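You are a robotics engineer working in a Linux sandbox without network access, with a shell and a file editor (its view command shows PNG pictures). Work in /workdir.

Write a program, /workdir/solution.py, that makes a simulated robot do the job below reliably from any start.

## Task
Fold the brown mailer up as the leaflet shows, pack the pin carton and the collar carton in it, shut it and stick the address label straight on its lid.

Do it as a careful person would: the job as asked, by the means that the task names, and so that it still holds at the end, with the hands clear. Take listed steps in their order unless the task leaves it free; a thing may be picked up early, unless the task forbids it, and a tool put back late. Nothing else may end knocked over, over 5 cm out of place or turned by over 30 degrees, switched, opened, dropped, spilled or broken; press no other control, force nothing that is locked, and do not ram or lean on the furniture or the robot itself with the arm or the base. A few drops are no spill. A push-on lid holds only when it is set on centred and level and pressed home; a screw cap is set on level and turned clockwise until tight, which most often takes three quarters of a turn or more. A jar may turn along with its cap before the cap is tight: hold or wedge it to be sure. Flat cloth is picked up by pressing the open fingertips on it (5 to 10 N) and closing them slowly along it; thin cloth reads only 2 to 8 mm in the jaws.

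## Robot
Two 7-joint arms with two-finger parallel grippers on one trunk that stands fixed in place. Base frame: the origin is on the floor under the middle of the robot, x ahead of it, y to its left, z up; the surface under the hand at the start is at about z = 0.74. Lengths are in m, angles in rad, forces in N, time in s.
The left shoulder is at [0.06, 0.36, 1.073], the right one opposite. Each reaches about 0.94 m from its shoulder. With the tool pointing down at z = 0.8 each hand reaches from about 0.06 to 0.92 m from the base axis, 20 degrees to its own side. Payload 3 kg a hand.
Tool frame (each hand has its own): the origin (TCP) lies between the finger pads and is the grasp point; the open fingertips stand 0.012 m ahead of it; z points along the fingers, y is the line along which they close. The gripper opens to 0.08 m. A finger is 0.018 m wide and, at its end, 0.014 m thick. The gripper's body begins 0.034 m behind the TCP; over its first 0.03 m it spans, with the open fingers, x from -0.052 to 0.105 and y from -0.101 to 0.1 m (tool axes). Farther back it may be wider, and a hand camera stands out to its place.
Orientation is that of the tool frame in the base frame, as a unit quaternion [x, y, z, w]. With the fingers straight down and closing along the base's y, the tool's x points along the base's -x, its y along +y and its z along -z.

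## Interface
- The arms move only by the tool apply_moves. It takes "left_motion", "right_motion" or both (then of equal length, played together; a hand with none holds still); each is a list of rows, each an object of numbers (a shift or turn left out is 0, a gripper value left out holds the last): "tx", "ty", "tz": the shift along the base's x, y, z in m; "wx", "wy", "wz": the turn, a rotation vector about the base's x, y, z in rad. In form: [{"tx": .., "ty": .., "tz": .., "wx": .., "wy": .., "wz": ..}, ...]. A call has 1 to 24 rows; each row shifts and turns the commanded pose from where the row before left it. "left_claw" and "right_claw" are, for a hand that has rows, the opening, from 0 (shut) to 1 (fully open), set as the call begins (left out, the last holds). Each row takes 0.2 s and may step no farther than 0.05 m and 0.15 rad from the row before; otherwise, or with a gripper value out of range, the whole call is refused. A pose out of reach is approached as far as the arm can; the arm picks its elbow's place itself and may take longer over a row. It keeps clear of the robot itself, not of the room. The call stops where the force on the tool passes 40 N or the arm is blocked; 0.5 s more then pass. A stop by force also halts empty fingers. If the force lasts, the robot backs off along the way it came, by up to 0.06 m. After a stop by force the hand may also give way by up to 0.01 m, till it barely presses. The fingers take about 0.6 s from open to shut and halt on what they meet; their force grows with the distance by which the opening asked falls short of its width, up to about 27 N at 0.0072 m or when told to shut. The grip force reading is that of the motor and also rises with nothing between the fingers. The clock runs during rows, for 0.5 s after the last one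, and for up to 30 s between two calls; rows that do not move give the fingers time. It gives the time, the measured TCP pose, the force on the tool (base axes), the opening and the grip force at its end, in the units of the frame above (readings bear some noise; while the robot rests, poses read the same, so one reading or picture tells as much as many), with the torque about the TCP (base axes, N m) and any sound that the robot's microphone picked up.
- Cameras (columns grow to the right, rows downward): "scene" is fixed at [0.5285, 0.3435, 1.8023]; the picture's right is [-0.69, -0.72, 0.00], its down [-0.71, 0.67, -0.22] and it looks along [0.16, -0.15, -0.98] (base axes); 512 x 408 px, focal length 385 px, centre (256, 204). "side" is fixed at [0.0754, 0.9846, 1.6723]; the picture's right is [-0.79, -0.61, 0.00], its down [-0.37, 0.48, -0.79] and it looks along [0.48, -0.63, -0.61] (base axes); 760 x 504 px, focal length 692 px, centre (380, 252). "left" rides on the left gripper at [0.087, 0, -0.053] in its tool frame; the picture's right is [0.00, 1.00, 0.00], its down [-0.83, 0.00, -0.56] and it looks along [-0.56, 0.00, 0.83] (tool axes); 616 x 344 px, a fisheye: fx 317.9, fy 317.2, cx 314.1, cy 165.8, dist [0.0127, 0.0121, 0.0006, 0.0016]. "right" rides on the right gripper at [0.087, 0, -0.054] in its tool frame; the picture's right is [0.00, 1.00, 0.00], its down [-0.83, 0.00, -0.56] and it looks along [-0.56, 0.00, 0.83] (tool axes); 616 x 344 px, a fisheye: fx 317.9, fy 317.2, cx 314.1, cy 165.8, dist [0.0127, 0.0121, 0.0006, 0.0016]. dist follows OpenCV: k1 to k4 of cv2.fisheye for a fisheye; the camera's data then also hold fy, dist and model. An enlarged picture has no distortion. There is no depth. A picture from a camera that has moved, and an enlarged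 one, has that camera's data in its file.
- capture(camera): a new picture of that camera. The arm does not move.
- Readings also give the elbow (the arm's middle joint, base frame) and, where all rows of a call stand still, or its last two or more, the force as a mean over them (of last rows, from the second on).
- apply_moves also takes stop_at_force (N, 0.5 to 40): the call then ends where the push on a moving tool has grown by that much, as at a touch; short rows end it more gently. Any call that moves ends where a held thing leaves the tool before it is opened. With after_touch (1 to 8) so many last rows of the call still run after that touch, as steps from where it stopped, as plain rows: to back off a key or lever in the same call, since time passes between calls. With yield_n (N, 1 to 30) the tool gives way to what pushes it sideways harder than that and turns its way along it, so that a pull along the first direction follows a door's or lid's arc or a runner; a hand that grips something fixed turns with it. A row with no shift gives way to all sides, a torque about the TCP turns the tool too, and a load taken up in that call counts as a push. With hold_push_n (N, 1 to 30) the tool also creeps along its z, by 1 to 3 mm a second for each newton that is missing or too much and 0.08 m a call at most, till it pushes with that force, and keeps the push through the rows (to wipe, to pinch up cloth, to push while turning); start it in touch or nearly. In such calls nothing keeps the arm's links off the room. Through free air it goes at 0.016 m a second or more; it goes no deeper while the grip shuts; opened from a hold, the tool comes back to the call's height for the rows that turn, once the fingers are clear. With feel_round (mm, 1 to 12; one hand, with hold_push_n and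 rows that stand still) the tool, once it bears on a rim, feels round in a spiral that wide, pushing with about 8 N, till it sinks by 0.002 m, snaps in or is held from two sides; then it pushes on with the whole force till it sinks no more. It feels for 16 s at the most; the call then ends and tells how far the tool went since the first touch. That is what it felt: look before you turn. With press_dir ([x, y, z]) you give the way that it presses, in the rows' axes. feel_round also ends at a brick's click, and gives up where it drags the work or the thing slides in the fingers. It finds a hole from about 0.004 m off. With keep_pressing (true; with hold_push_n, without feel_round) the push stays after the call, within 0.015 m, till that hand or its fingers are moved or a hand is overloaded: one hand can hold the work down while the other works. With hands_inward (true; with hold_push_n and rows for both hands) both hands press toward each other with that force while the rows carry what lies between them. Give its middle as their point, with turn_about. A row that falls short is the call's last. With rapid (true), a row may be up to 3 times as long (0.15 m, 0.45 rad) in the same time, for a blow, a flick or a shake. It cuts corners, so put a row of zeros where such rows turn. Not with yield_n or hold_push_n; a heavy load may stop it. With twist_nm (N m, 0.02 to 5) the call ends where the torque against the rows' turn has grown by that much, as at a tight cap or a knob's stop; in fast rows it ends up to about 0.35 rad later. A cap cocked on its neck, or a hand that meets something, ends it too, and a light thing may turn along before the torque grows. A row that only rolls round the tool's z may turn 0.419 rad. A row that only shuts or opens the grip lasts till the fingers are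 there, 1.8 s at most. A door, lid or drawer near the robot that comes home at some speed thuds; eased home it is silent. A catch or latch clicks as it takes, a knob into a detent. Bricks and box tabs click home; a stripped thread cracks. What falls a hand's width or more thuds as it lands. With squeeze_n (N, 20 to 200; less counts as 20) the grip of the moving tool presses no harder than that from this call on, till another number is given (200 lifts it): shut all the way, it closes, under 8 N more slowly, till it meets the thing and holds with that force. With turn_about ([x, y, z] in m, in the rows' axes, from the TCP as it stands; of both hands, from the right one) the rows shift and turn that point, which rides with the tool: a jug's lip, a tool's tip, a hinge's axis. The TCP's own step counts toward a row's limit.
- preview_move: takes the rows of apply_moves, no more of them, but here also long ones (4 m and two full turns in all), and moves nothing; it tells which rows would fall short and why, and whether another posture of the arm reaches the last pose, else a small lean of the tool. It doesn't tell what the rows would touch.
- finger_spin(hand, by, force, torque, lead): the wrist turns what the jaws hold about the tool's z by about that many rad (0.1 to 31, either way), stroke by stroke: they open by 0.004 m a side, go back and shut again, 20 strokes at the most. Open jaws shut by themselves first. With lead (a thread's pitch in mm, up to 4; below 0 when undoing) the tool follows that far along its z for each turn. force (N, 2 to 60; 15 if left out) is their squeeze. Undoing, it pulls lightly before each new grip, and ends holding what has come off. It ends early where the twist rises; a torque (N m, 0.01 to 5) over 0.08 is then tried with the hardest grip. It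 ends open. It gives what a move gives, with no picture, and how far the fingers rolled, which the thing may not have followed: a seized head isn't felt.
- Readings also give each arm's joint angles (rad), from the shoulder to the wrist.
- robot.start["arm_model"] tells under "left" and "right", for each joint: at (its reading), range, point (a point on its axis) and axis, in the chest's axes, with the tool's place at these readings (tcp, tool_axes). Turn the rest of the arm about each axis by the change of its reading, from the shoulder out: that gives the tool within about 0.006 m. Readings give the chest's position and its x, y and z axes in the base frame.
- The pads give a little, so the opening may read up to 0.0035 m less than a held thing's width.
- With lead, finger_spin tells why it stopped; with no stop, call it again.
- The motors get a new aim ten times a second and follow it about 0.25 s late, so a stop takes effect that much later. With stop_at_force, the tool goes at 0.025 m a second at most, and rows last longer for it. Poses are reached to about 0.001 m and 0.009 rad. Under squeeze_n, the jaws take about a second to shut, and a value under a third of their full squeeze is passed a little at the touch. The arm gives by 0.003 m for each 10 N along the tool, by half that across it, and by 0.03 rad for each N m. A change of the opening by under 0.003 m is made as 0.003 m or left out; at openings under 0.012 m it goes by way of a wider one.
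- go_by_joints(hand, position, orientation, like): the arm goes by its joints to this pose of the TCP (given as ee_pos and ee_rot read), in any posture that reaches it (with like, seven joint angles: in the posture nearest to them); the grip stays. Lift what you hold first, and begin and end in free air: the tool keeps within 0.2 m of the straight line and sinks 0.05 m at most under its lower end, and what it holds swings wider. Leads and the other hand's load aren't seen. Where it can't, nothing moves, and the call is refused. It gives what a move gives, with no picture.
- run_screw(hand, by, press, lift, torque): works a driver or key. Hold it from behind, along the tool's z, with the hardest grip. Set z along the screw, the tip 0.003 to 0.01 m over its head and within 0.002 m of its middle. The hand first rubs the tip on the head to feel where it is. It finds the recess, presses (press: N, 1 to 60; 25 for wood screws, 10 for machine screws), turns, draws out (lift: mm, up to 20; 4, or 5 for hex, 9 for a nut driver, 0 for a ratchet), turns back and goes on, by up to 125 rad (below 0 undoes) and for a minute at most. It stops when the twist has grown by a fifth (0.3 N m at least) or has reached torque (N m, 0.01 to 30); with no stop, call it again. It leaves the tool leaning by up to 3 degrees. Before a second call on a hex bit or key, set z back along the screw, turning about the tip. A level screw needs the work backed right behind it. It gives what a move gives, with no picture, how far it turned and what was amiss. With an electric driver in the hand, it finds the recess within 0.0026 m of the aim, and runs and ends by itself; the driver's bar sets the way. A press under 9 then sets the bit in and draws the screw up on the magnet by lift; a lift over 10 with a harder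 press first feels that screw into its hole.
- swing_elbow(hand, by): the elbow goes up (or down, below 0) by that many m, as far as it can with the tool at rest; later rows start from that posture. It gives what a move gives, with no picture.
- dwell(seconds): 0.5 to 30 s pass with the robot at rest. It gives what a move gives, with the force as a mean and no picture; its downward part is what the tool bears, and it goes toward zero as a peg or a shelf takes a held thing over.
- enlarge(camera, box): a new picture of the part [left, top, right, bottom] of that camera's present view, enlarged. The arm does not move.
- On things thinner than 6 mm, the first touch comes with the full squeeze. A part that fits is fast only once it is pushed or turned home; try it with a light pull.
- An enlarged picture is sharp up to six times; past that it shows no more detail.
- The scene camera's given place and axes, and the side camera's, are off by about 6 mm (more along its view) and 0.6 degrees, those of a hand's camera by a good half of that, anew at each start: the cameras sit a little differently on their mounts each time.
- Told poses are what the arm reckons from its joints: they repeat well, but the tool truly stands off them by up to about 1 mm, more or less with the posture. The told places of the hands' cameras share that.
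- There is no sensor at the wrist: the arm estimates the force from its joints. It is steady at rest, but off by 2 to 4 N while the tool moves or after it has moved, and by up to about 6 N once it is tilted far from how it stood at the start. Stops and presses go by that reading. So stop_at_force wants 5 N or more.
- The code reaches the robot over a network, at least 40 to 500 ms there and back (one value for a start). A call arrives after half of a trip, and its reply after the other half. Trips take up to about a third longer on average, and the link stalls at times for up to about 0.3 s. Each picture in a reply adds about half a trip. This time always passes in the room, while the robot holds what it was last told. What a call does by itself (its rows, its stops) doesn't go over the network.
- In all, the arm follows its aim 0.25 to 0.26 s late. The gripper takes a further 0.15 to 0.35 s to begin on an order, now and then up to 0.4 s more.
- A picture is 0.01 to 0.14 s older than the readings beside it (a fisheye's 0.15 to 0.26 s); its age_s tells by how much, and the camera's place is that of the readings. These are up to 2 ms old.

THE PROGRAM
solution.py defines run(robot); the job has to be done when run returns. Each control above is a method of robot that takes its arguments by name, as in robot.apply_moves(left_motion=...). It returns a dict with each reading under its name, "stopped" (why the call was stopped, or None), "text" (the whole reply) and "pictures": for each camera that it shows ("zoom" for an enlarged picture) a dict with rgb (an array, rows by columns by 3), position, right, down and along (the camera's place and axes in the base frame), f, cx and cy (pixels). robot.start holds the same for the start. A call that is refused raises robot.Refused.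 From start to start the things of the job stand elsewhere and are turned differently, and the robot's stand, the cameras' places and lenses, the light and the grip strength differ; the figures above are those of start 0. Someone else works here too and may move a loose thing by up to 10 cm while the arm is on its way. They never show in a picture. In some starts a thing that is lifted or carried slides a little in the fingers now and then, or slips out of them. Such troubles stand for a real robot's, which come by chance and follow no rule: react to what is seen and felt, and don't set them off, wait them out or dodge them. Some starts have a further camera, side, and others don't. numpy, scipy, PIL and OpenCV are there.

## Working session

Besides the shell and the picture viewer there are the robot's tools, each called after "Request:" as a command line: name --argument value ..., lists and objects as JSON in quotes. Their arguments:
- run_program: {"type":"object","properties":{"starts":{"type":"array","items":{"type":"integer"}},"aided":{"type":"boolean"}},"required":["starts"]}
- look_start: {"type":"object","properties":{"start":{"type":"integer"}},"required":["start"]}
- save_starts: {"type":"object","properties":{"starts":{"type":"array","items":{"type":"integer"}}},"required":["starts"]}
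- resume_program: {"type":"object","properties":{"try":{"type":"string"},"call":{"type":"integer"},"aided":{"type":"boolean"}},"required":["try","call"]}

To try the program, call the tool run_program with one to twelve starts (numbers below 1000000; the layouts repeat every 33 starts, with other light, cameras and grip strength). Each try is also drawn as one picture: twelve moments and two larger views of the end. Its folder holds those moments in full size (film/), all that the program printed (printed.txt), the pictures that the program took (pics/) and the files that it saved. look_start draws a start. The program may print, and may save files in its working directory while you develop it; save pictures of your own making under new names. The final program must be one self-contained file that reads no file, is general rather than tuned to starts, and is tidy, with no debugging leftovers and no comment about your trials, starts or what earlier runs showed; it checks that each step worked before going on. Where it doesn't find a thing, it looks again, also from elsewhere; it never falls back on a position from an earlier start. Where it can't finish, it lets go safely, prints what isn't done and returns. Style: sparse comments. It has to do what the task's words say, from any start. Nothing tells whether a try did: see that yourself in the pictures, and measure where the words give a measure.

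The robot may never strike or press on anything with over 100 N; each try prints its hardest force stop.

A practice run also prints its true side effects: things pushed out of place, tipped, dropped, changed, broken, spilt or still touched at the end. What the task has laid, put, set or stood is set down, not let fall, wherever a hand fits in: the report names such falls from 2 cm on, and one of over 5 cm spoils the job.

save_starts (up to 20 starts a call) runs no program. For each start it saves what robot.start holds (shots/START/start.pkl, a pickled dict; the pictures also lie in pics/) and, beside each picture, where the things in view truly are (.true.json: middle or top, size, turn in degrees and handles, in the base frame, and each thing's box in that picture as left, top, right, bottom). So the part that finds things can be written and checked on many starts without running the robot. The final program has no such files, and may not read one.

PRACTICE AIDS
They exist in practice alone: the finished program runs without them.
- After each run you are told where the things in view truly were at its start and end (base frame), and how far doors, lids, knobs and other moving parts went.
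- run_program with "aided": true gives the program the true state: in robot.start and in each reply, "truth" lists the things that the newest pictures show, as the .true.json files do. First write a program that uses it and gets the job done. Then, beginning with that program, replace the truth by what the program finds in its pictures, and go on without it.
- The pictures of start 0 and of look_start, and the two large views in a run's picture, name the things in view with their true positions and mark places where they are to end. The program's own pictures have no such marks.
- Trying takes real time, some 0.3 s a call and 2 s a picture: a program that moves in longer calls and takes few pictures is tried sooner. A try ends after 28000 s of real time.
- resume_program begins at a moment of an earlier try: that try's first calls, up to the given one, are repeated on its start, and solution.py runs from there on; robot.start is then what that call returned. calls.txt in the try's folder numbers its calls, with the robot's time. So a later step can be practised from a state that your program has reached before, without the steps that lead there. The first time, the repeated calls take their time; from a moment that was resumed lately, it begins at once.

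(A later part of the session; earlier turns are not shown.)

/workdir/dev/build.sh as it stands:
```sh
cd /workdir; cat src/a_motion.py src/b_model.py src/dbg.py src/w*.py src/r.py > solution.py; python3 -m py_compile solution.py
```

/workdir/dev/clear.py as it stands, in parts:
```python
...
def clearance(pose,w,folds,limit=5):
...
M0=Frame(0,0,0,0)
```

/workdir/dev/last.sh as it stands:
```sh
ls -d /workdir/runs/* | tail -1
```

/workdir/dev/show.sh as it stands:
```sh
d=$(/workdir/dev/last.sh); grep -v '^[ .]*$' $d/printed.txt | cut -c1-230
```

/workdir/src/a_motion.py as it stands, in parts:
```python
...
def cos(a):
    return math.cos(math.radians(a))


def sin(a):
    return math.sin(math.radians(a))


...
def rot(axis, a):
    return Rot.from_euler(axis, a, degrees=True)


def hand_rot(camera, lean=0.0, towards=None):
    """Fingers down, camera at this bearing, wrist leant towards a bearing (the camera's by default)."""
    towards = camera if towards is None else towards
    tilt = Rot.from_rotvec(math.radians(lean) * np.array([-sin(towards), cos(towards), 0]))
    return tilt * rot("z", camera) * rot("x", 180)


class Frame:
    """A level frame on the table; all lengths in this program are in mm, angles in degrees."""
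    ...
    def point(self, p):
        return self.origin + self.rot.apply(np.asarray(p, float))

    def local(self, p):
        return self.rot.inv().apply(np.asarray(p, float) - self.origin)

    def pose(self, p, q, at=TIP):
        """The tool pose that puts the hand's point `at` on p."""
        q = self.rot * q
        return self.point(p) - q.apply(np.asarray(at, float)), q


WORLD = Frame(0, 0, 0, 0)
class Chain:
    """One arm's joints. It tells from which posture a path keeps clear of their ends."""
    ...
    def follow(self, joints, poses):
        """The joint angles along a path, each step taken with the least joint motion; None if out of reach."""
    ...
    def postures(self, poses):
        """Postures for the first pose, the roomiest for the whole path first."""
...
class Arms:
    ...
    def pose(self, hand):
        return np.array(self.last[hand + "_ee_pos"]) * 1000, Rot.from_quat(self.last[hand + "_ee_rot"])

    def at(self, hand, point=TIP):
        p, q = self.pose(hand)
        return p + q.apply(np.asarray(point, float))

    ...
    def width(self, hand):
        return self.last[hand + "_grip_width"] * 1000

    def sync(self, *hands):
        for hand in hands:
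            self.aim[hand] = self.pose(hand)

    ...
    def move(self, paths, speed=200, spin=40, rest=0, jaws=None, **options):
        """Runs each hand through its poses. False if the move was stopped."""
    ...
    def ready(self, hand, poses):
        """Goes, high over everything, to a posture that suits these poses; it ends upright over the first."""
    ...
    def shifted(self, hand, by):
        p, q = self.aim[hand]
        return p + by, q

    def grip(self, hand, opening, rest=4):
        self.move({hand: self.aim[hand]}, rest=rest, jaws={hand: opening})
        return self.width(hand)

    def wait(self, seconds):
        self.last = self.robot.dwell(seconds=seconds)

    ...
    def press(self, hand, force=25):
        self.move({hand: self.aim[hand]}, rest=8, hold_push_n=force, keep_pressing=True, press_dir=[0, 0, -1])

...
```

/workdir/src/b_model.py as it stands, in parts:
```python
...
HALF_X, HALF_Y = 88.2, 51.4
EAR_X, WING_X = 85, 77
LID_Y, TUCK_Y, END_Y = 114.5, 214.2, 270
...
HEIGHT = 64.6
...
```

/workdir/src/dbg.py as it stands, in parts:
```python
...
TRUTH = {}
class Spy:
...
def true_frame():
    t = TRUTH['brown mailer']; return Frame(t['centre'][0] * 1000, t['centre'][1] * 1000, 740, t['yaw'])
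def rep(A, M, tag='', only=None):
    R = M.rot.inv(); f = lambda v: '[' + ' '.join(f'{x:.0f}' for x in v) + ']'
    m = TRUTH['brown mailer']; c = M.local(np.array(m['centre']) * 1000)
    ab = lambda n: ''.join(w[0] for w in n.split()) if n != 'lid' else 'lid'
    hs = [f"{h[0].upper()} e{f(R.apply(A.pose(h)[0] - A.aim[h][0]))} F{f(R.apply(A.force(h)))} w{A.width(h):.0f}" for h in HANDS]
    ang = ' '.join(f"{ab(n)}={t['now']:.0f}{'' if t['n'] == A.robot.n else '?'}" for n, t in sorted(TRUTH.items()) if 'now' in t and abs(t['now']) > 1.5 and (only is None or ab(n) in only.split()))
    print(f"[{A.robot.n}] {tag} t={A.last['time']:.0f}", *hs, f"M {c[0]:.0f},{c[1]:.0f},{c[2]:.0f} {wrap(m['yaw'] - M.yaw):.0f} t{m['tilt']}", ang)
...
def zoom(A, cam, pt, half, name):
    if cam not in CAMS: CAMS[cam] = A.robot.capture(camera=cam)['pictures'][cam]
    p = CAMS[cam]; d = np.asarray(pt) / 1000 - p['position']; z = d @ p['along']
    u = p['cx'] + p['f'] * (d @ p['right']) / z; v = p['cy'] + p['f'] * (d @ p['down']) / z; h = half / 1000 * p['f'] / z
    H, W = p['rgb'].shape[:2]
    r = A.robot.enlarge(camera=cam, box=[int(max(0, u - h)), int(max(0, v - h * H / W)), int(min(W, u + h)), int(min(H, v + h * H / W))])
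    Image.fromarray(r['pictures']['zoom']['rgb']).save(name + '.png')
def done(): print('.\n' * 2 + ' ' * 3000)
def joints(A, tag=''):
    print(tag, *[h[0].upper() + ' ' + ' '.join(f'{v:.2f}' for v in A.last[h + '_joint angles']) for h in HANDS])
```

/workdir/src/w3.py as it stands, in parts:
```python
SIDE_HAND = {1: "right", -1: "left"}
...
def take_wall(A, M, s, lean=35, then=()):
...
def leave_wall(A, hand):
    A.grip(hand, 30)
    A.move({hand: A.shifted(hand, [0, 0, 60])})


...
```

```bash
cd /workdir; bash dev/show.sh
```

```text
[3] 14 z=26.4 w=16.4 g=12.6 t=472 L e[0 0 0] F[-0 -2 1] w30 R e[0 1 -1] F[2 -1 3] w16 M 4,1,1 0 t0 bw=86 fw=88 riw=93 row=90 rwt=76
[4] shut z=26.3 w=9.1 g=17.9 t=475 L e[0 0 0] F[-0 -2 1] w30 R e[1 0 -1] F[1 0 3] w9 M 1,-0,1 0 t0 bw=86 fw=88 riw=114 row=90 rwt=66
   [5]> heard: click
[5]   z17 z=24.1 w=9.4 g=18.8 t=477 L e[0 -0 0] F[-0 -2 1] w30 R e[-0 0 7] F[5 -4 18] w9 M 0,1,1 0 t0 bw=88 fw=88 riw=100 row=90 rwt=80
[6] open z=19.7 w=40.3 g=0.0 t=479 L e[-0 -0 0] F[-0 -2 1] w30 R e[-1 0 6] F[1 -3 12] w40 M 0,1,1 0 t0 bw=88 fw=88 riw=87 row=90 rwt=92
[7] free z=129.0 w=40.3 g=0.1 t=480 L e[0 -0 0] F[-0 -2 1] w30 R e[1 -0 -1] F[2 -0 0] w40 M 0,1,2 0 t0 bw=88 fw=88 riw=87 row=90 rwt=92
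dict_keys(['stopped', 'text', 'time', 'left_ee_pos', 'left_ee_rot', 'left_contact_force', 'left_ft_torque', 'left_grip_width', 'left_grasp_force', 'left_joint angles', 'left_elbow', 'right_ee_pos', 'right_ee_rot', 'right_contact_f
[16] holding t=504 L e[0 -0 0] F[-1 -0 0] w30 R e[-1 -0 -0] F[2 -2 19] w3 M -0,-1,2 0 t0 bw=89 fw=90 lbe=86 lfe=87 rfe=89 riw=87 row=90 rwt=92 tf=16
[22] push z0=0.6 t=516 L e[-5 -0 -0] F[-13 1 -1] w64 R e[-0 0 -1] F[3 -2 18] w3 M -0,-1,2 0 t0 bw=89 fw=90 lbe=86? lfe=87? rfe=90 riw=87 row=90 rwt=92 tf=16?
[23] up t=521 L e[-2 0 2] F[-7 1 4] w64 R e[0 0 -1] F[5 -2 19] w3 M 1,-1,2 0 t0 bw=89 fw=90 lbe=86? lfe=87 liw=32 lwt=13 rfe=89 riw=87 row=90 rwt=92 tf=16?
[24] off t=523 L e[0 -1 -0] F[-0 -1 0] w64 R e[0 1 -1] F[4 -2 19] w3 M 1,-1,2 0 t0 bw=89 fw=90 lbe=86? lfe=87? liw=12 rfe=89 riw=87 row=90 rwt=92 tf=16?
[25] under t=526 L e[-1 -1 0] F[-2 1 2] w64 R e[1 1 -1] F[5 -2 19] w3 M 1,-0,2 0 t0 bw=89 fw=90 lbe=86? lfe=87 liw=26 low=3 lwt=9 rfe=89 riw=87 row=90 rwt=92 tf=16?
[26] 40 t=528 L e[0 -1 1] F[-1 -1 1] w64 R e[0 1 -2] F[5 -3 21] w3 M 1,-0,2 0 t0 bw=89 fw=90 lbe=86? lfe=87 liw=24 low=27 lwt=9 rfe=89 riw=87 row=90 rwt=92
[27] 70 t=530 L e[1 -1 0] F[-0 -3 0] w64 R e[0 1 -2] F[4 -2 19] w3 M 1,-0,2 0 t0 bw=89 fw=90 lbe=86? lfe=87 liw=24 low=57 lwt=9 rfe=89 riw=87 row=90 rwt=92
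[28] 104 t=533 L e[1 -1 -0] F[-1 -1 1] w64 R e[0 1 -2] F[4 -2 19] w3 M 1,-0,2 0 t0 bw=89 fw=90 lbe=86? lfe=90 liw=24 low=90 lwt=10 rfe=89 riw=87 row=90 rwt=92
[30] let go t=541 L e[0 -2 -0] F[0 -1 0] w64 R e[0 1 -2] F[4 -2 20] w3 M 0,0,2 0 t0 bw=89 fw=90 lbe=86? lfe=88 liw=13 low=90? rfe=89 riw=87 row=90 rwt=92
[34] up t=554 L e[0 0 0] F[-1 -0 -0] w80 R e[-0 1 -4] F[2 0 20] w3 M 0,0,2 0 t0 bw=89? fw=90 lbe=89 lfe=89 liw=18 low=84 lwt=5 rfe=89 riw=87 row=90 rwt=92
[35] 90 t=557 L e[1 0 1] F[-1 -0 2] w80 R e[-0 1 -4] F[2 0 20] w3 M 0,0,2 0 t0 bw=89? fw=90 lbe=90 lfe=90 liw=28 low=90 lwt=62 rfe=89 riw=87 row=90 rwt=92
[39] 45 t=564 L e[0 1 2] F[3 1 4] w52 R e[0 -1 -13] F[-0 0 0] w30 M 7,1,1 0 t0 bw=89 fw=90 lbe=89 lfe=89 liw=58 low=86 lwt=75 rfe=89? riw=86? row=90? rwt=93
[41] 24 t=568 L e[1 0 1] F[-1 -1 2] w24 R e[-0 -1 -13] F[-0 0 1] w30 M -2,0,1 0 t0 bw=89 fw=90 lbe=90 lfe=90 liw=61 low=90 lwt=98 rfe=89? riw=86? row=90? rwt=93
[43] 14 z=27.5 w=16.1 g=10.6 t=573 L e[-0 1 0] F[-0 -1 1] w16 R e[-0 -1 -13] F[-0 0 0] w30 M -3,0,2 0 t0 bw=89 fw=90 liw=94 low=90 lwt=76 riw=86? row=90? rwt=93
[44] shut z=27.0 w=9.1 g=17.7 t=576 L e[1 1 0] F[1 -1 -0] w9 R e[-0 -1 -13] F[-0 0 0] w30 M 1,1,2 0 t0 bw=89 fw=90 liw=110 low=90 lwt=70 riw=86? row=90? rwt=93
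   [45]> heard: click
[45]   z17 z=25.2 w=9.4 g=19.5 t=579 L e[1 1 8] F[-1 -7 19] w9 R e[0 -1 -12] F[-0 0 0] w30 M 1,1,1 0 t0 bw=89 fw=90 liw=100 low=90 lwt=81 riw=86? row=90? rwt=93
[46] open z=19.4 w=40.3 g=0.0 t=580 L e[1 1 5] F[1 -4 14] w40 R e[0 -1 -12] F[-0 1 0] w30 M 1,1,2 0 t0 bw=89 fw=90 liw=86 low=90 lwt=94 riw=86? row=90? rwt=93
[47] free z=130.1 w=40.3 g=0.0 t=582 L e[0 0 0] F[0 -0 1] w40 R e[-0 -1 -13] F[-0 -1 1] w30 M 1,1,2 0 t0 bw=89? fw=90? liw=86 low=90 lwt=94 riw=86? row=90? rwt=93
[49] end t=588 L e[0 0 0] F[2 -0 -0] w40 R e[-0 -1 -13] F[1 -1 1] w30 M 0,2,1 -1 t0 bw=89 fw=90 lbe=89? lfe=89 liw=86? low=90? lwt=94 rfe=89 riw=87 row=90 rwt=93 tf=16
```

```bash
cd /workdir; cat > src/w5.py <<'E'


def pack(A, M, name, x):
    t = TRUTH[name]; hand = "left"
    size = np.array(t['size']) * 1000
    C = Frame(t['centre'][0] * 1000, t['centre'][1] * 1000, 740, t['yaw'])
    if cos(C.yaw - 130) < 0:
        C = Frame(*C.origin, C.yaw + 180)
    pick = lambda z: C.pose([12, 0, z], hand_rot(0))
    put = lambda z: M.pose([x, -9.5, z], hand_rot(-90))
    A.ready(hand, [pick(100), pick(10)])
    A.move({hand: [pick(60), pick(size[2] - 10)]}, speed=150, jaws={hand: 80}, rest=1)
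    A.move({hand: A.aim[hand]}, rest=7, jaws={hand: 0}, squeeze_n=20); rep(A, M, f'gripped {A.width(hand):.1f}', 'bw')
    A.ready(hand, [put(200), put(22)])
    A.move({hand: put(90)}, speed=150)
    A.move({hand: put(24 if x > 0 else 22)}, speed=60, rest=1); rep(A, M, 'down', 'bw lid'); print(M.local(np.array(TRUTH[name]['centre']) * 1000).round(1), TRUTH[name]['yaw'], TRUTH[name]['tilt'])
    A.grip(hand, size[1] + 9)
    A.move({hand: put(130)}); rep(A, M, 'free', 'bw lid'); print(M.local(np.array(TRUTH[name]['centre']) * 1000).round(1), TRUTH[name]['yaw'], TRUTH[name]['tilt'])


def wing_pose(M, s, a, opening, lean=65, r=None):
    """The fingertip nearer the front bears on the back of the wing at this fold."""
    r = np.interp(a, [90, 150], [36, 30]) if r is None else r
    back = np.interp(a, [70, 110], [14, 0])
    p = [s * (WING_X + r * cos(a) + 5.5 * sin(a)), HALF_Y + 1 - r * sin(a) + 1.5 * cos(a) + back + opening / 2, 112]
    return M.pose(p, hand_rot(90 - 90 * s, lean))


def fold_wing(A, M, s, peak=160):
    hand = SIDE_HAND[s]
    only = 'bw lid tf rlw llw'
    over = wing_pose(M, s, -15, 70, r=100)
    over = over[0] + [0, 0, 60], over[1]
    A.ready(hand, [over] + [wing_pose(M, s, a, 70) for a in (-15, 90)] + [wing_pose(M, s, peak, 20)])
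    A.move({hand: over}, jaws={hand: 70})
    A.move({hand: wing_pose(M, s, -25, 70)}, speed=100); rep(A, M, 'start', only)
    for lo, hi in ((-10, 20), (35, 65), (80, 110)):
        A.move({hand: [wing_pose(M, s, a, 70) for a in np.linspace(lo, hi, 3)]}, speed=40); rep(A, M, f'{hi}', only)
    for a in (125, 140, 150, peak):
        w = np.interp(a, [90, 150], [36, 30]) * sin(a) + 5 + (8 if a < 145 else 0)
        A.move({hand: wing_pose(M, s, a, w)}, speed=30, jaws={hand: w}, rest=2); rep(A, M, f'{a}', only)
    A.wait(4); rep(A, M, 'held', only); joints(A)
    A.move({hand: wing_pose(M, s, 130, 45)}, speed=30, jaws={hand: 45})
    A.move({hand: [wing_pose(M, s, a, 70) for a in (110, 85, 70)]}, speed=50, jaws={hand: 70}); rep(A, M, 'back', only)
    A.move({hand: A.shifted(hand, M.rot.apply([s * 80, 0, 60]))}); rep(A, M, 'free', only)
E
cat > /tmp/c.py <<'E'
exec(open('/workdir/dev/clear.py').read()); exec(open('/workdir/src/w5.py').read())
import pickle
st=pickle.load(open('/workdir/shots/8/start.pkl','rb'))
M=M0; s=1
F={'front':90,'back':89,'tuck':17}
for k in (1,-1):
    F.update({('front ear',k):90,('back ear',k):90,('outer',k):90,('top',k):90,('inner',k):90})
for a,w in ((-25,70),(0,70),(30,70),(60,70),(90,70),(110,70),(125,40),(140,33),(150,20),(160,15),(165,13)):
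    F[('wing',1)]=max(a,0)
    print(a,w,clearance(wing_pose(M,1,a,w),w,F,8))
F[('wing',1)]=0
for x,w in ((-22,57),(27,53)): print(x,clearance(M.pose([x,-9.5,22],hand_rot(-90)),w,F,8))
for cx,cy in ((570,171),(570,60),(700,171),(700,60),(600,260)):
  M=Frame(cx,cy,740,-90)
  for s,h in ((1,'right'),(-1,'left')):
    c=Chain(st,h); poses=[wing_pose(M,s,a,70) for a in (-15,90)]+[wing_pose(M,s,160,20)]
    p,q=poses[0]; tilt=Rot.align_vectors([[0,0,-1]],[q.apply([0,0,1])])[0]
    r=c.postures([(np.r_[p[:2],1060],tilt*q)]+poses)
    print(cx,cy,h,[round(x[0],2) for x in r[:3]], c.follow(r[0][1],poses)[-1].round(2) if r else None)
E
python3 /tmp/c.py
```

```text
-25 70 f+/wing+:5
0 70 f+/wing+:-7
30 70 f+/wing+:-1
60 70 f+/wing+:-0
90 70 f+/wing+:0
110 70 f+/wing+:0
125 40 f+/wing+:0
140 33 f+/wing+:-0
150 20 f+/wing+:0 f-/lid:1 f-/wing+:1
160 15 f+/wing+:0 f-/lid:0 f-/wing+:0 body/wing+:5 body/lid:5 block/tuck:6
165 13 f+/wing+:0 f-/lid:1 f-/wing+:1 body/wing+:4 body/lid:4 block/tuck:5
-22 wrist/tuck:2 body/outer-:2 body/top-:2 body/inner-:2 f+/top-:4 f+/inner-:4 body/front_ear-:5
27 f-/top+:1 f-/inner+:1 wrist/tuck:2 body/outer+:2 body/top+:2 body/inner+:2 body/front_ear+:5 f-/front_ear+:6 f-/outer+:8
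570 171 right [np.float64(0.42), np.float64(0.38), np.float64(0.33)] [-0.3   1.23  1.1   1.78  0.55  0.23 -1.95]
570 171 left [np.float64(0.42), np.float64(0.39), np.float64(0.39)] [-1.06  1.04  1.08  2.1   0.39  0.68 -2.08]
570 60 right [np.float64(0.39), np.float64(0.37), np.float64(0.37)] [-0.48  1.02  1.01  1.94  0.86  0.41 -2.23]
570 60 left [np.float64(0.41), np.float64(0.4), np.float64(0.38)] [-0.77  0.98  1.04  2.07  0.69  0.55 -2.2 ]
700 171 right [] None
700 171 left [np.float64(0.42), np.float64(0.38), np.float64(0.37)] [-0.45  0.96  0.54  1.5   0.82  1.07 -2.19]
700 60 right [] None
700 60 left [np.float64(0.42), np.float64(0.37), np.float64(0.35)] [-0.38  1.03  0.69  1.51  0.77  0.87 -2.11]
600 260 right [] None
600 260 left [np.float64(0.42), np.float64(0.41), np.float64(0.4)] [-1.07  1.02  0.97  1.92  0.38  0.91 -2.11]
```

```bash
cd /workdir; tail -4 runs/032_start8/calls.txt | cut -c1-150; cat > src/r.py <<'E'


def run(robot):
    A = Arms(Spy(robot)); A.wait(0.5)
    A.ready("right", [WORLD.pose([500, -150, 1000], hand_rot(180))]); A.wait(0.5)
    M = true_frame()
    pack(A, M, 'pin carton', -22)
    pack(A, M, 'collar carton', 27)
    for s in (1, -1):
        holder = SIDE_HAND[-s]
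        take_wall(A, M, -s); A.press(holder, 15)
        fold_wing(A, M, s)
        A.ready(SIDE_HAND[s], [M.pose([s * 250, -50, 300], hand_rot(90 - 90 * s))])
        leave_wall(A, holder); A.sync(holder)
        A.ready(holder, [M.pose([-s * 250, -50, 300], hand_rot(90 + 90 * s))]); rep(A, M, 'end')
    zoom(A, 'scene', M.point([0, 0, 60]), 150, 'zz')
    done()
E
bash dev/build.sh
```

```text
233 584.0 s apply_moves
234 587.7 s go_by_joints
235 588.2 s capture
236 588.8 s enlarge
```

Request:
resume_program --try "032_start8" --call 234 --aided true

```text
start 8: the program ran to its end; ended at 769 s after 76 calls; force stops 1, the hardest at 40 N; side effects: none; picture: runs/033_start8/film.png
truly, at the start (base frame, m): brown mailer middle [0.588, 0.051, 0.741], turned -1.0 degrees; pin carton middle [0.532, 0.484, 0.75], turned -138.0 degrees; brown mailer inside top [0.588, 0.055, 0.743], turned -1.0 degrees; collar carton middle [0.434, 0.456, 0.749], turned 104.0 degrees; address label middle [0.576, -0.245, 0.815], turned -90.0 degrees; brown mailer left front ear middle [0.479, -0.029, 0.741], turned to -0.0 degrees (shut 90.0, open 0.0); brown mailer tuck flap middle [0.592, 0.293, 0.741], turned to -0.0 degrees (shut 90.0, open 0.0); brown mailer front wall middle [0.587, -0.031, 0.741], turned to 0.0 degrees (shut 90.0, open 0.0); brown mailer left outer wall middle [0.468, 0.053, 0.741], turned to -0.0 degrees (shut 90.0, open 0.0); brown mailer left wall top middle [0.433, 0.054, 0.741], turned to -0.0 degrees (shut 90.0, open 0.0); brown mailer left lid wing middle [0.49, 0.217, 0.741], turned to 0.0 degrees (shut 90.0, open 0.0); brown mailer lid middle [0.59, 0.216, 0.741], turned to -0.0 degrees (shut 90.0, open 0.0); brown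 mailer left inner wall middle [0.399, 0.054, 0.741], turned to -0.0 degrees (shut 90.0, open 0.0); brown mailer right front ear middle [0.694, -0.032, 0.741], turned to -0.0 degrees (shut 90.0, open 0.0); brown mailer left back ear middle [0.482, 0.134, 0.741], turned to 0.0 degrees (shut 90.0, open 0.0); label feeder middle [0.621, -0.245, 0.777], turned -90.0 degrees
truly, at the end (base frame, m): brown mailer middle [0.606, 0.165, 0.741], turned -60.0 degrees; pin carton middle [0.598, 0.19, 0.753], turned 29.0 degrees; brown mailer inside top [0.609, 0.167, 0.743], turned -60.0 degrees; collar carton middle [0.63, 0.15, 0.752], turned -150.0 degrees; address label middle [0.576, -0.245, 0.815], turned -90.0 degrees; brown mailer left lid wing middle [0.576, 0.264, 0.847], turned to 4.2 degrees (shut 90.0, open 0.0); brown mailer tuck flap middle [0.583, 0.153, 0.881], turned to 80.0 degrees (shut 90.0, open 0.0); brown mailer right lid wing middle [0.648, 0.104, 0.836], turned to 95.7 degrees (shut 90.0, open 0.0); brown mailer left wall top middle [0.563, 0.239, 0.804], turned to 91.9 degrees (shut 90.0, open 0.0); brown mailer right wall top middle [0.648, 0.092, 0.804], turned to 91.6 degrees (shut 90.0, open 0.0); brown mailer lid middle [0.628, 0.178, 0.848], turned to 29.5 degrees (shut 90.0, open 0.0); brown mailer left back ear middle [0.587, 0.253, 0.771], turned to 89.5 degrees (shut 90.0, open 0.0); brown mailer left outer wall middle [0.561, 0.242, 0.773], turned to 89.6 degrees (shut 90.0, open 0.0); label feeder middle [0.621, -0.245, 0.777], turned -90.0 degrees; brown mailer left inner wall middle [0.564, 0.236, 0.774], turned to 87.4 degrees (shut 90.0, open 0.0); brown mailer right front ear middle [0.624, 0.078, 0.771], turned to 89.5 degrees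 (shut 90.0, open 0.0)
truly, parts that move: brown mailer left front ear turns from 90 (shut) to 0 (open) degrees: -0 at the start, -0 to 90 on the way, 89.5 at the end; brown mailer tuck flap turns from 90 (shut) to 0 (open) degrees: -0 at the start, -0 to 131.6 on the way, 80 at the end; brown mailer front wall turns from 90 (shut) to 0 (open) degrees: 0 at the start, 0 to 91.1 on the way, 90.6 at the end; brown mailer left outer wall turns from 90 (shut) to 0 (open) degrees: -0 at the start, -0.1 to 90.4 on the way, 89.6 at the end; brown mailer left wall top turns from 90 (shut) to 0 (open) degrees: -0 at the start, -0.3 to 98.5 on the way, 91.9 at the end; brown mailer left lid wing turns from 90 (shut) to 0 (open) degrees: 0 at the start, -1.9 to 12 on the way, 4.2 at the end; brown mailer lid turns from 90 (shut) to 0 (open) degrees: -0 at the start, -5.9 to 54.7 on the way, 29.5 at the end; brown mailer left inner wall turns from 90 (shut) to 0 (open) degrees: -0 at the start, -0 to 110 on the way, 87.4 at the end
```

```bash
cd /workdir; bash dev/show.sh
```

```text
[7] gripped 47.8 t=607 L e[0 0 0] F[0 0 0] w48 R e[0 0 0] F[2 -1 1] w30 M 0,0,1 0 t0 bw=89
[11] down t=620 L e[-1 -1 2] F[-0 -1 1] w48 R e[0 -0 0] F[2 -1 -0] w30 M 1,7,3 1 t1 bw=88 lid=-6
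[-23.   3.  27.] 0.0 17
[13] free t=624 L e[-1 -1 1] F[2 -1 1] w57 R e[0 0 -0] F[3 -0 -1] w30 M 1,7,2 1 t0 bw=88 lid=-6
[-23.   5.  13.] 0.0 0
[17] gripped 43.7 t=636 L e[-0 -0 0] F[1 0 -1] w44 R e[0 0 0] F[1 -0 0] w30 M 1,7,1 1 t0 bw=89
[21] down t=648 L e[-1 -1 -1] F[1 -1 -1] w44 R e[0 0 -0] F[1 -1 -0] w30 M 3,12,1 3 t0 bw=89 lid=-2
[27.  3. 26.] -180.0 16
[23] free t=652 L e[-1 -1 -1] F[2 1 -1] w53 R e[0 0 -0] F[1 -1 -0] w30 M 3,12,1 3 t0 bw=89 lid=-6
[27.  5. 12.] 180.0 0
[32] start t=675 L e[-1 1 -0] F[1 2 16] w3 R e[1 1 0] F[3 1 5] w70 M 3,4,2 3 t0 bw=89 lid=2 rlw=3 tf=80?
[33] 20 t=677 L e[-1 1 -0] F[0 0 16] w3 R e[1 2 1] F[3 3 2] w69 M 5,1,2 1 t0 bw=90 llw=-2 lid=2? rlw=22 tf=80?
[34] 65 t=679 L e[-2 1 -0] F[0 0 16] w3 R e[0 1 0] F[2 1 3] w69 M 5,-0,2 0 t0 bw=90? llw=-2? lid=3 rlw=69 tf=80?
[35] 110 t=681 L e[-2 1 -0] F[1 1 16] w3 R e[-0 0 0] F[0 -1 4] w70 M 5,1,2 1 t0 bw=90? llw=-2? rlw=115 tf=80
[36] 125 t=683 L e[-1 1 -0] F[1 1 16] w3 R e[0 0 -0] F[1 -1 3] w40 M 5,1,2 1 t0 bw=90? llw=-2? lid=-2 rlw=127 tf=80
[37] 140 t=685 L e[-1 1 -0] F[1 1 16] w3 R e[0 0 0] F[2 -1 2] w33 M 5,1,2 1 t0 bw=90? llw=-2? lid=-3 rlw=139 tf=80
[38] 150 t=686 L e[-2 1 -0] F[1 -0 17] w3 R e[0 1 0] F[1 1 1] w18 M 5,1,2 1 t0 bw=90? llw=-2? rlw=154 tf=80
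[39] 160 t=688 L e[-2 1 -0] F[1 0 16] w3 R e[0 0 -0] F[2 -0 3] w14 M 5,1,2 1 t0 bw=90? llw=-2? rlw=163 tf=80
[40] held t=693 L e[-2 1 -0] F[1 -0 16] w3 R e[0 0 -0] F[1 -0 2] w14 M 5,1,2 1 t0 bw=90? llw=-2? rlw=163 tf=80
 L 2.20 -0.73 -2.17 2.49 0.03 0.24 -1.70 R -0.24 1.16 1.04 1.75 0.76 0.28 -2.08
[42] back t=696 L e[-1 1 -0] F[0 -1 16] w3 R e[-0 1 0] F[1 -1 3] w70 M 5,1,1 1 t0 bw=90? llw=-2? rlw=96 tf=80?
[43] free t=698 L e[-1 1 -0] F[0 -1 16] w3 R e[-0 -0 -0] F[1 1 2] w70 M 5,1,1 1 t0 bw=90 rlw=96 tf=80
[49] end t=712 L e[0 0 0] F[1 -0 0] w30 R e[0 0 -0] F[1 -1 -1] w70 M 5,2,1 0 t0 bw=90? fw=90? lbe=89? lfe=90 liw=85? low=90 lwt=95 rfe=89 riw=88 rlw=96 row=90 rwt=92 tf=73
  [52] STOPPED stopped in row 5 (right hand): the force on the tool passed its limit at 40 N (the readings are from after the stop); the commanded pose is now the me
[57] start t=732 L e[-0 -0 -1] F[-0 -1 1] w70 R e[1 -0 -25] F[2 -3 6] w0 M 3,12,26 2 t29 bw=88? lid=55? rlw=96 tf=121
[58] 20 t=734 L e[-0 -0 0] F[-2 -1 -1] w70 R e[1 -0 -26] F[2 -3 3] w0 M 0,29,1 16 t0 bw=88? lid=32 rlw=96 tf=119
[59] 65 t=736 L e[-3 0 1] F[-4 0 2] w70 R e[1 -0 -28] F[3 -3 2] w0 M 0,30,1 18 t0 bw=88? llw=12 lid=32 rlw=96 tf=118
[60] 110 t=738 L e[-2 0 1] F[-4 -1 2] w70 R e[-0 -1 -27] F[1 -3 1] w0 M 5,33,1 27 t0 bw=91 llw=7 lid=42 rlw=96 tf=109
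[61] 125 t=740 L e[-0 -0 -0] F[1 -1 0] w41 R e[0 -1 -27] F[1 -1 2] w0 M 6,33,1 30 t0 bw=91 llw=4 lid=44 rlw=96? tf=101
[62] 140 t=742 L e[-1 -0 0] F[1 -1 0] w33 R e[0 -1 -27] F[1 -1 2] w0 M 6,33,1 30 t0 bw=91 llw=4 lid=44 rlw=96? tf=101
[63] 150 t=743 L e[-1 -1 -0] F[1 -1 1] w20 R e[0 -1 -27] F[1 -1 2] w0 M 6,33,1 30 t0 bw=91 llw=4 lid=44 rlw=96? tf=101
[64] 160 t=745 L e[-1 -0 -0] F[0 -1 0] w16 R e[0 -1 -27] F[1 -1 2] w0 M 6,33,1 30 t0 bw=91 llw=4 lid=44 rlw=96? tf=101
[65] held t=750 L e[-1 -0 -0] F[0 -1 0] w16 R e[0 -1 -27] F[1 -1 2] w0 M 6,33,1 30 t0 bw=91 llw=4 lid=44 rlw=96? tf=101
 L -1.03 1.00 1.05 2.10 0.47 0.69 -2.14 R 0.12 0.77 0.68 2.07 0.34 -0.00 -1.36
[67] back t=753 L e[-1 0 -0] F[-0 -2 2] w70 R e[0 -1 -27] F[1 -1 2] w0 M 6,33,1 30 t0 bw=91 llw=4 lid=44 rlw=96 tf=100
[68] free t=755 L e[-1 -0 -0] F[2 -1 -0] w70 R e[-0 -0 -27] F[1 -0 1] w0 M 6,33,1 30 t0 bw=91? llw=4? lid=43 rlw=96 tf=101
[74] end t=768 L e[0 0 -0] F[1 2 1] w70 R e[0 0 0] F[0 -0 0] w30 M 6,34,1 30 t0 bw=91? fw=91? lbe=90 lfe=90? liw=87 llw=4 low=90 lwt=92 lid=30 rfe=90 riw=88? rlw=96 row=90? rwt=92 tf=80
```

```bash
cd /workdir; python3 - <<'E'
s=open('src/w5.py').read()
s=s.replace('''    put = lambda z: M.pose([x, -9.5, z], hand_rot(-90))''','''    put = lambda z, y=-9.5: M.pose([x, y, z], hand_rot(-90))''')
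s=s.replace('''A.ready(hand, [put(200), put(22)])
    A.move({hand: put(90)}, speed=150)''','''A.ready(hand, [put(200, -45), put(22)])
    A.move({hand: [put(90, -45), put(85)]}, speed=150)''')
s=s.replace('''A.move({hand: put(130)}); rep''','''A.move({hand: [put(80), put(100, -45)]}); rep''')
s+='''

def take_side(A, M, s):
    hand = SIDE_HAND[s]
    pose = lambda z: M.pose([s * 84.8, -30, z], hand_rot(-90, 20))
    over = M.pose([s * 84.8, -45, 110], hand_rot(-90, 20))
    A.ready(hand, [over, pose(48)])
    A.move({hand: over}, jaws={hand: 36})
    A.move({hand: pose(48)}, speed=80, rest=1)
    return A.grip(hand, 0, rest=6)


def leave_side(A, M, s):
    hand = SIDE_HAND[s]
    A.grip(hand, 36)
    A.sync(hand)
    A.move({hand: A.shifted(hand, M.rot.apply([0, -20, 60]))})


def ridge(lid):
    return np.array([HALF_Y + 0.5 - (TUCK_Y - LID_Y) * sin(lid), HEIGHT + (TUCK_Y - LID_Y) * cos(lid)])


def fold_tuck(A, M, hand):
    only = 'bw lid tf rlw llw'
    pose = lambda y, z: M.pose([0, y, z], hand_rot(180))

    def palm_on_tip(tuck):
        lid = np.interp(tuck, [17, 85], [0, 5])
        y, z = ridge(lid) + (END_Y - TUCK_Y) * np.array([-sin(lid + tuck), cos(lid + tuck)])
        return pose(y + 26, z + 1.5 * sin(lid + tuck) - 46)

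    p, q = palm_on_tip(17)
    A.ready(hand, [(p, q), pose(-35, 66)])
    A.move({hand: (p + [0, 0, 8], q)}, jaws={hand: 80}, speed=100, rest=1)
    for lo, hi in ((17, 30), (35, 45), (50, 65), (70, 85)):
        A.move({hand: [palm_on_tip(a) for a in np.linspace(lo, hi, 3)]}, speed=25); rep(A, M, f'{hi}', only)
    A.wait(4)
    A.move({hand: [palm_on_tip(a) for a in (70, 55, 40)]}, speed=50)
    A.move({hand: A.shifted(hand, [0, 0, 50])}); rep(A, M, 'free', only)


def shut_lid(A, M, hand):
    only = 'bw lid tf rlw llw'
    pose = lambda y, z: M.pose([0, y, z], hand_rot(180))

    def roof(lid, tuck, opening):
        front = 180 - lid - tuck
        depth = (opening - 1.5 / cos(front) - 1.5 / cos(lid)) / (sin(front) / cos(front) + sin(lid) / cos(lid))
        y, z = ridge(lid)
        return pose(y + (depth * sin(lid) + 1.5) / cos(lid) - opening / 2, z - depth)

    y, z = ridge(2)
    A.move({hand: pose(y - 12, z + 50)}, jaws={hand: 56}, rest=2)
    for dz in (20, 0, -12):
        A.move({hand: pose(y - 12, z + dz)}, speed=30); rep(A, M, f'dz{dz}', only)
    A.move({hand: roof(6, 113, 42)}, speed=20, jaws={hand: 42}); rep(A, M, 'caged', only)
    for lo, hi in ((10, 20), (25, 35), (40, 50), (53, 58), (61, 68)):
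        A.move({hand: [roof(a, 113, 42) for a in np.linspace(lo, hi, 3)]}, speed=30); rep(A, M, f'{hi}', only)
    for y, z in ((-33, 78), (-36, 70), (-36, 66), (-36, 63), (-36, 60)):
        A.move({hand: pose(y, z)}, speed=15, rest=1); rep(A, M, f'z{z} {M.local(A.at(hand))[2]:.1f}', only)
    A.wait(5)
    A.move({hand: pose(-36, 90)}, speed=20); rep(A, M, 'up', only)
    A.move({hand: pose(-36, 200)}); rep(A, M, 'free', only)
'''
open('src/w5.py','w').write(s)
E
cat > src/r.py <<'E'


def run(robot):
    A = Arms(Spy(robot)); A.wait(0.5)
    A.ready("right", [WORLD.pose([500, -150, 1000], hand_rot(180))]); A.wait(0.5)
    M = true_frame()
    pack(A, M, 'pin carton', -22)
    pack(A, M, 'collar carton', 27)
    for s in (1, -1):
        holder = SIDE_HAND[-s]
        print(take_side(A, M, -s)); A.press(holder, 15)
        fold_wing(A, M, s)
        A.ready(SIDE_HAND[s], [M.pose([s * 250, -50, 300], hand_rot(90 - 90 * s))])
        leave_side(A, M, -s)
        A.ready(holder, [M.pose([-s * 250, -50, 300], hand_rot(90 + 90 * s))]); rep(A, M, 'end')
    M = true_frame()
    fold_tuck(A, M, "left")
    shut_lid(A, M, "left")
    A.ready("left", [M.pose([-250, -50, 300], hand_rot(180))]); A.wait(10); rep(A, M, 'end')
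    zoom(A, 'side', M.point([0, 0, 60]), 150, 'zz')
    done()
E
bash dev/build.sh
```

```text
(no output)
```

Request:
resume_program --try "032_start8" --call 234 --aided true

```text
start 8: the program ran to its end; ended at 857 s after 106 calls; force stops 9, the hardest at 49 N; side effects: pk box lid is still touched; pk box flap is still touched; picture: runs/034_start8/film.png
truly, at the start (base frame, m): brown mailer middle [0.588, 0.051, 0.741], turned -1.0 degrees; pin carton middle [0.532, 0.484, 0.75], turned -138.0 degrees; brown mailer inside top [0.588, 0.055, 0.743], turned -1.0 degrees; collar carton middle [0.434, 0.456, 0.749], turned 104.0 degrees; address label middle [0.576, -0.245, 0.815], turned -90.0 degrees; brown mailer left front ear middle [0.479, -0.029, 0.741], turned to -0.0 degrees (shut 90.0, open 0.0); brown mailer tuck flap middle [0.592, 0.293, 0.741], turned to -0.0 degrees (shut 90.0, open 0.0); brown mailer front wall middle [0.587, -0.031, 0.741], turned to 0.0 degrees (shut 90.0, open 0.0); brown mailer left outer wall middle [0.468, 0.053, 0.741], turned to -0.0 degrees (shut 90.0, open 0.0); brown mailer left wall top middle [0.433, 0.054, 0.741], turned to -0.0 degrees (shut 90.0, open 0.0); brown mailer left lid wing middle [0.49, 0.217, 0.741], turned to 0.0 degrees (shut 90.0, open 0.0); brown mailer lid middle [0.59, 0.216, 0.741], turned to -0.0 degrees (shut 90.0, open 0.0); brown mailer left inner wall middle [0.399, 0.054, 0.741], turned to -0.0 degrees (shut 90.0, open 0.0); brown mailer right front ear middle [0.694, -0.032, 0.741], turned to -0.0 degrees (shut 90.0, open 0.0); brown mailer left back ear middle [0.482, 0.134, 0.741], turned to 0.0 degrees (shut 90.0, open 0.0); label feeder middle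 [0.621, -0.245, 0.777], turned -90.0 degrees
truly, at the end (base frame, m): brown mailer middle [0.499, 0.423, 0.917], turned -90.0 degrees; pin carton middle [0.498, 0.446, 0.928], turned 0.0 degrees; brown mailer inside top [0.502, 0.423, 0.919], turned -90.0 degrees; collar carton middle [0.499, 0.396, 0.928], turned 180.0 degrees; address label middle [0.576, -0.245, 0.815], turned -90.0 degrees; brown mailer lid middle [0.542, 0.421, 1.04], turned to -15.0 degrees (shut 90.0, open 0.0); brown mailer tuck flap middle [0.518, 0.421, 1.091], turned to 91.2 degrees (shut 90.0, open 0.0); brown mailer right lid wing middle [0.519, 0.346, 1.041], turned to 93.3 degrees (shut 90.0, open 0.0); brown mailer left lid wing middle [0.519, 0.497, 1.043], turned to 93.1 degrees (shut 90.0, open 0.0); brown mailer back wall middle [0.543, 0.422, 0.959], turned to 87.3 degrees (shut 90.0, open 0.0); brown mailer right wall top middle [0.484, 0.337, 0.977], turned to 90.1 degrees (shut 90.0, open 0.0); brown mailer left wall top middle [0.485, 0.508, 0.979], turned to 91.2 degrees (shut 90.0, open 0.0); brown mailer left back ear middle [0.522, 0.508, 0.955], turned to 89.4 degrees (shut 90.0, open 0.0); brown mailer right inner wall middle [0.491, 0.341, 0.947], turned to 89.2 degrees (shut 90.0, open 0.0); brown mailer left inner wall middle [0.492, 0.504, 0.949], turned to 88.2 degrees (shut 90.0, open 0.0); brown mailer right outer wall middle [0.491, 0.334, 0.946], turned to 89.5 degrees (shut 90.0, open 0.0)
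truly, parts that move: brown mailer left front ear turns from 90 (shut) to 0 (open) degrees: -0 at the start, -0 to 89.8 on the way, 89.4 at the end; brown mailer tuck flap turns from 90 (shut) to 0 (open) degrees: -0 at the start, -0 to 98.3 on the way, 91.2 at the end; brown mailer front wall turns from 90 (shut) to 0 (open) degrees: 0 at the start, 0 to 89.7 on the way, 89.6 at the end; brown mailer left outer wall turns from 90 (shut) to 0 (open) degrees: -0 at the start, -0 to 90.3 on the way, 89.6 at the end; brown mailer left wall top turns from 90 (shut) to 0 (open) degrees: -0 at the start, -0 to 94.3 on the way, 91.2 at the end; brown mailer left lid wing turns from 90 (shut) to 0 (open) degrees: 0 at the start, -0.8 to 159.1 on the way, 93.1 at the end; brown mailer lid turns from 90 (shut) to 0 (open) degrees: -0 at the start, -15 to 19.1 on the way, -15 at the end; brown mailer left inner wall turns from 90 (shut) to 0 (open) degrees: -0 at the start, -0 to 88.2 on the way, 88.2 at the end
```

```bash
cd /workdir; bash dev/show.sh | grep -v '^\[[0-9]*\] \(20\|65\|110\|125\|140\|150\|160\|back\) .*w\(69\|70\|40\|41\|33\|18\|14\)'
```

```text
[7] gripped 47.8 t=606 L e[0 0 -0] F[1 0 1] w48 R e[-0 0 0] F[0 2 -3] w30 M 0,0,1 0 t0 bw=89
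[11] down t=619 L e[-1 0 0] F[1 0 -1] w48 R e[0 0 0] F[-1 1 -0] w30 M 0,0,1 0 t0 bw=89
[-23.   3.  23.] 0.0 0
[13] free t=623 L e[-0 0 0] F[2 -1 1] w57 R e[0 0 0] F[0 1 -1] w30 M 0,0,1 0 t0 bw=89
[-23.   3.  13.] 0.0 0
[17] gripped 43.7 t=636 L e[1 0 -0] F[1 -0 -1] w44 R e[0 0 0] F[-1 1 1] w30 M 0,0,1 0 t0 bw=89
[21] down t=648 L e[0 0 0] F[0 -1 -2] w44 R e[0 0 0] F[1 -0 -1] w30 M 0,0,1 0 t0 bw=89
[27.  2. 25.] -180.0 1
[23] free t=652 L e[-0 -0 -0] F[2 1 -1] w53 R e[0 0 0] F[1 1 -1] w30 M 0,0,1 0 t0 bw=89
[27.  2. 12.] -180.0 0
9.6
[32] start t=674 L e[0 2 -1] F[-2 -3 16] w10 R e[1 -0 -0] F[1 -1 3] w70 M 1,-0,1 0 t0 bw=89 tf=16?
[38] 150 t=686 L e[1 2 -2] F[-2 -2 15] w10 R e[1 -0 -1] F[1 -1 3] w20 M 1,-0,1 0 t0 bw=91? rlw=149 tf=16?
[40] held t=693 L e[1 2 -2] F[-2 -2 15] w10 R e[0 -1 0] F[2 1 2] w14 M 1,-0,1 0 t0 bw=91? rlw=160 tf=16
 L 0.52 0.42 -0.29 2.58 -0.14 -0.20 0.41 R -0.25 1.16 1.04 1.76 0.73 0.28 -2.07
[43] free t=699 L e[1 2 -2] F[-3 -3 16] w10 R e[-0 -1 -0] F[0 -0 4] w70 M 1,-0,1 0 t0 bw=90 rlw=94 tf=16?
[49] end t=714 L e[0 0 0] F[1 -1 1] w36 R e[-0 0 0] F[1 0 0] w70 M 1,-0,1 0 t0 bw=90? fw=90? lbe=89? lfe=89 liw=86 low=90 lwt=93 riw=87 rlw=94 row=90 rwt=92 tf=16
9.4
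[57] start t=736 L e[-2 -0 0] F[0 -1 0] w70 R e[0 0 -0] F[6 -3 15] w10 M 0,1,1 0 t0 bw=90 rlw=94 tf=16?
[60] 110 t=742 L e[-2 0 0] F[-1 -0 1] w71 R e[-0 0 -0] F[4 -2 14] w10 M 0,0,1 1 t0 bw=90? llw=108 rlw=93 tf=16?
[62] 140 t=746 L e[-2 -0 0] F[-1 -2 2] w34 R e[-0 0 -0] F[4 -3 14] w10 M 0,0,1 1 t0 bw=90? llw=136 lid=-3 rlw=93 tf=16?
[63] 150 t=747 L e[-1 -0 -0] F[-0 -2 1] w20 R e[-0 0 -0] F[4 -2 14] w10 M 0,0,1 1 t0 bw=90? llw=147 lid=-2 rlw=93 tf=16?
[64] 160 t=750 L e[-2 -0 -0] F[-1 -2 1] w17 R e[-0 0 -0] F[4 -2 14] w10 M 0,0,1 1 t0 bw=90? llw=155 lid=-2 rlw=93 tf=16
[65] held t=754 L e[-2 -0 -0] F[-0 -1 1] w14 R e[-0 0 -0] F[4 -2 15] w10 M -1,0,1 0 t0 bw=90? llw=159 rlw=93 tf=16
 L -1.03 1.00 1.05 2.09 0.46 0.70 -2.13 R 1.15 0.71 -0.38 1.97 -0.07 0.27 0.95
[68] free t=761 L e[-1 -0 1] F[1 -1 -1] w70 R e[-1 0 -0] F[4 -0 14] w10 M -1,0,1 0 t0 bw=89 llw=93 rlw=93 tf=16?
[74] end t=776 L e[0 0 -0] F[-0 0 -1] w70 R e[0 0 0] F[1 -0 -1] w36 M -1,0,1 0 t0 bw=89? fw=89? lbe=89? lfe=89 liw=86 llw=93 low=90 lwt=93 riw=88 rlw=93 row=90 rwt=92 tf=16
[77] 30 t=783 L e[-1 -0 2] F[-1 -0 6] w80 R e[-0 -0 0] F[2 -0 -1] w36 M 0,0,1 0 t0 bw=89 llw=93 rlw=93 tf=26
[78] 45 t=785 L e[-0 -0 3] F[-1 -2 8] w80 R e[-0 -0 0] F[2 -0 -1] w36 M 0,0,1 0 t0 bw=89 llw=93 rlw=93 tf=42
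[79] 65 t=787 L e[-0 -0 1] F[0 -3 3] w80 R e[-0 -0 0] F[2 -1 -1] w36 M 0,0,1 0 t0 bw=89 llw=93 rlw=93 tf=67
[80] 85 t=789 L e[-0 -1 1] F[-1 -0 3] w80 R e[-0 -0 0] F[2 -1 -1] w36 M 0,0,1 0 t0 bw=89 llw=93 lid=3 rlw=93 tf=87
[83] free t=797 L e[-0 -1 -0] F[0 0 -1] w80 R e[0 0 0] F[2 -0 -1] w36 M 0,0,1 0 t0 bw=89 llw=93 rlw=93 tf=50
[85] dz20 t=801 L e[-1 -1 0] F[0 -0 1] w56 R e[-0 -0 0] F[2 -1 -1] w36 M 0,0,1 0 t0 bw=89 llw=93 rlw=93 tf=50
[86] dz0 t=802 L e[-1 -1 -0] F[0 -1 -1] w56 R e[-0 -0 0] F[2 -0 -1] w36 M 0,0,1 0 t0 bw=89 llw=93 rlw=93 tf=50
[87] dz-12 t=804 L e[-1 -0 1] F[1 -1 2] w56 R e[-0 -0 0] F[2 -1 -1] w36 M 0,0,1 0 t0 bw=89 llw=93 rlw=93 tf=55
[88] caged t=806 L e[-1 -1 1] F[3 1 2] w43 R e[-0 -0 0] F[2 -0 -1] w36 M 0,0,1 0 t0 bw=91 llw=93 lid=5 rlw=93 tf=58
[89] 20 t=809 L e[-0 3 9] F[-1 2 16] w46 R e[0 -0 0] F[2 -0 -1] w36 M 0,0,1 0 t0 bw=91 llw=93 lid=12 rlw=93 tf=53
[90] 35 t=811 L e[0 4 18] F[-5 -3 32] w49 R e[0 -1 0] F[2 -1 -1] w36 M 0,0,1 0 t0 bw=91 llw=93 lid=19 rlw=93 tf=49
  [91] STOPPED stopped in row 3 (left hand): the force on the tool passed its limit at 42 N (the readings are from after the stop); the commanded pose is now the mea
[91] 50 t=813 L e[0 0 0] F[-1 3 10] w44 R e[0 0 0] F[1 0 -2] w36 M 1,-20,1 0 t0 bw=91 llw=93 lid=6 rlw=93 tf=68
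  [92] STOPPED stopped in row 9 (left hand): the force on the tool passed its limit at 43 N (the readings are from after the stop); the commanded pose is now the mea
[92] 58 t=815 L e[0 0 0] F[-2 3 5] w43 R e[0 -0 0] F[1 -0 -2] w36 M -0,-42,1 0 t0 bw=90 llw=93 lid=-4 rlw=93 tf=98
  [93] STOPPED stopped in row 6 (left hand): the force on the tool passed its limit at 47 N (the readings are from after the stop); the commanded pose is now the mea
[93] 68 t=817 L e[0 0 0] F[1 2 4] w43 R e[-0 -0 0] F[1 -0 -0] w36 M -0,-42,1 0 t0 bw=90 llw=93 lid=-3 rlw=93 tf=97
  [94] STOPPED stopped in row 9 (left hand): the force on the tool passed its limit at 42 N (the readings are from after the stop); the commanded pose is now the mea
[94] z78 117.2 t=820 L e[0 0 0] F[1 1 4] w44 R e[0 -0 0] F[1 -1 -1] w36 M -0,-42,1 0 t0 bw=90 llw=93 rlw=93 tf=95
  [95] STOPPED stopped in row 9 (left hand): the force on the tool passed its limit at 44 N (the readings are from after the stop); the commanded pose is now the mea
[95] z70 117.1 t=823 L e[0 0 0] F[1 0 4] w44 R e[0 -0 0] F[0 0 0] w36 M -0,-42,1 0 t0 bw=91 llw=93 rlw=93 tf=95
  [96] STOPPED stopped in row 9 (left hand): the force on the tool passed its limit at 48 N (the readings are from after the stop); the commanded pose is now the mea
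[96] z66 116.7 t=825 L e[0 0 0] F[-0 2 2] w44 R e[0 0 0] F[1 1 1] w36 M -0,-43,1 0 t0 bw=91 llw=93 rlw=93 tf=97
  [97] STOPPED stopped in row 9 (left hand): the force on the tool passed its limit at 49 N (the readings are from after the stop); the commanded pose is now the mea
[97] z63 116.8 t=828 L e[0 0 0] F[1 1 5] w43 R e[0 0 0] F[1 1 0] w36 M -0,-43,1 0 t0 bw=91 llw=93 rlw=93 tf=97
  [98] STOPPED stopped in row 9 (left hand): the force on the tool passed its limit at 44 N (the readings are from after the stop); the commanded pose is now the mea
[98] z60 116.3 t=830 L e[0 0 0] F[-0 1 4] w43 R e[-0 -0 0] F[2 0 0] w36 M -0,-43,1 0 t0 bw=91 llw=93 rlw=93 tf=97
  [100] STOPPED stopped in row 8 (left hand): the force on the tool passed its limit at 42 N (the readings are from after the stop); the commanded pose is now the mea
[100] up t=839 L e[0 0 0] F[-1 2 3] w43 R e[0 -0 0] F[2 1 -0] w36 M -1,-53,1 0 t0 bw=91 llw=93 rlw=93 tf=97
[101] free t=840 L e[1 -1 -1] F[2 0 -4] w45 R e[-0 -0 0] F[1 1 1] w36 M -1,-60,68 0 t13 bw=88 llw=93 lid=-15 rlw=93 tf=91
[104] end t=856 L e[0 -0 -0] F[0 0 -4] w45 R e[0 0 0] F[2 0 -0] w36 M -251,-73,177 0 t13 bw=87 fw=90? lbe=89 lfe=89? liw=88 llw=93 low=90? lwt=91 lid=-15 riw=89 rlw=93 row=90 rwt=90 tf=91
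```

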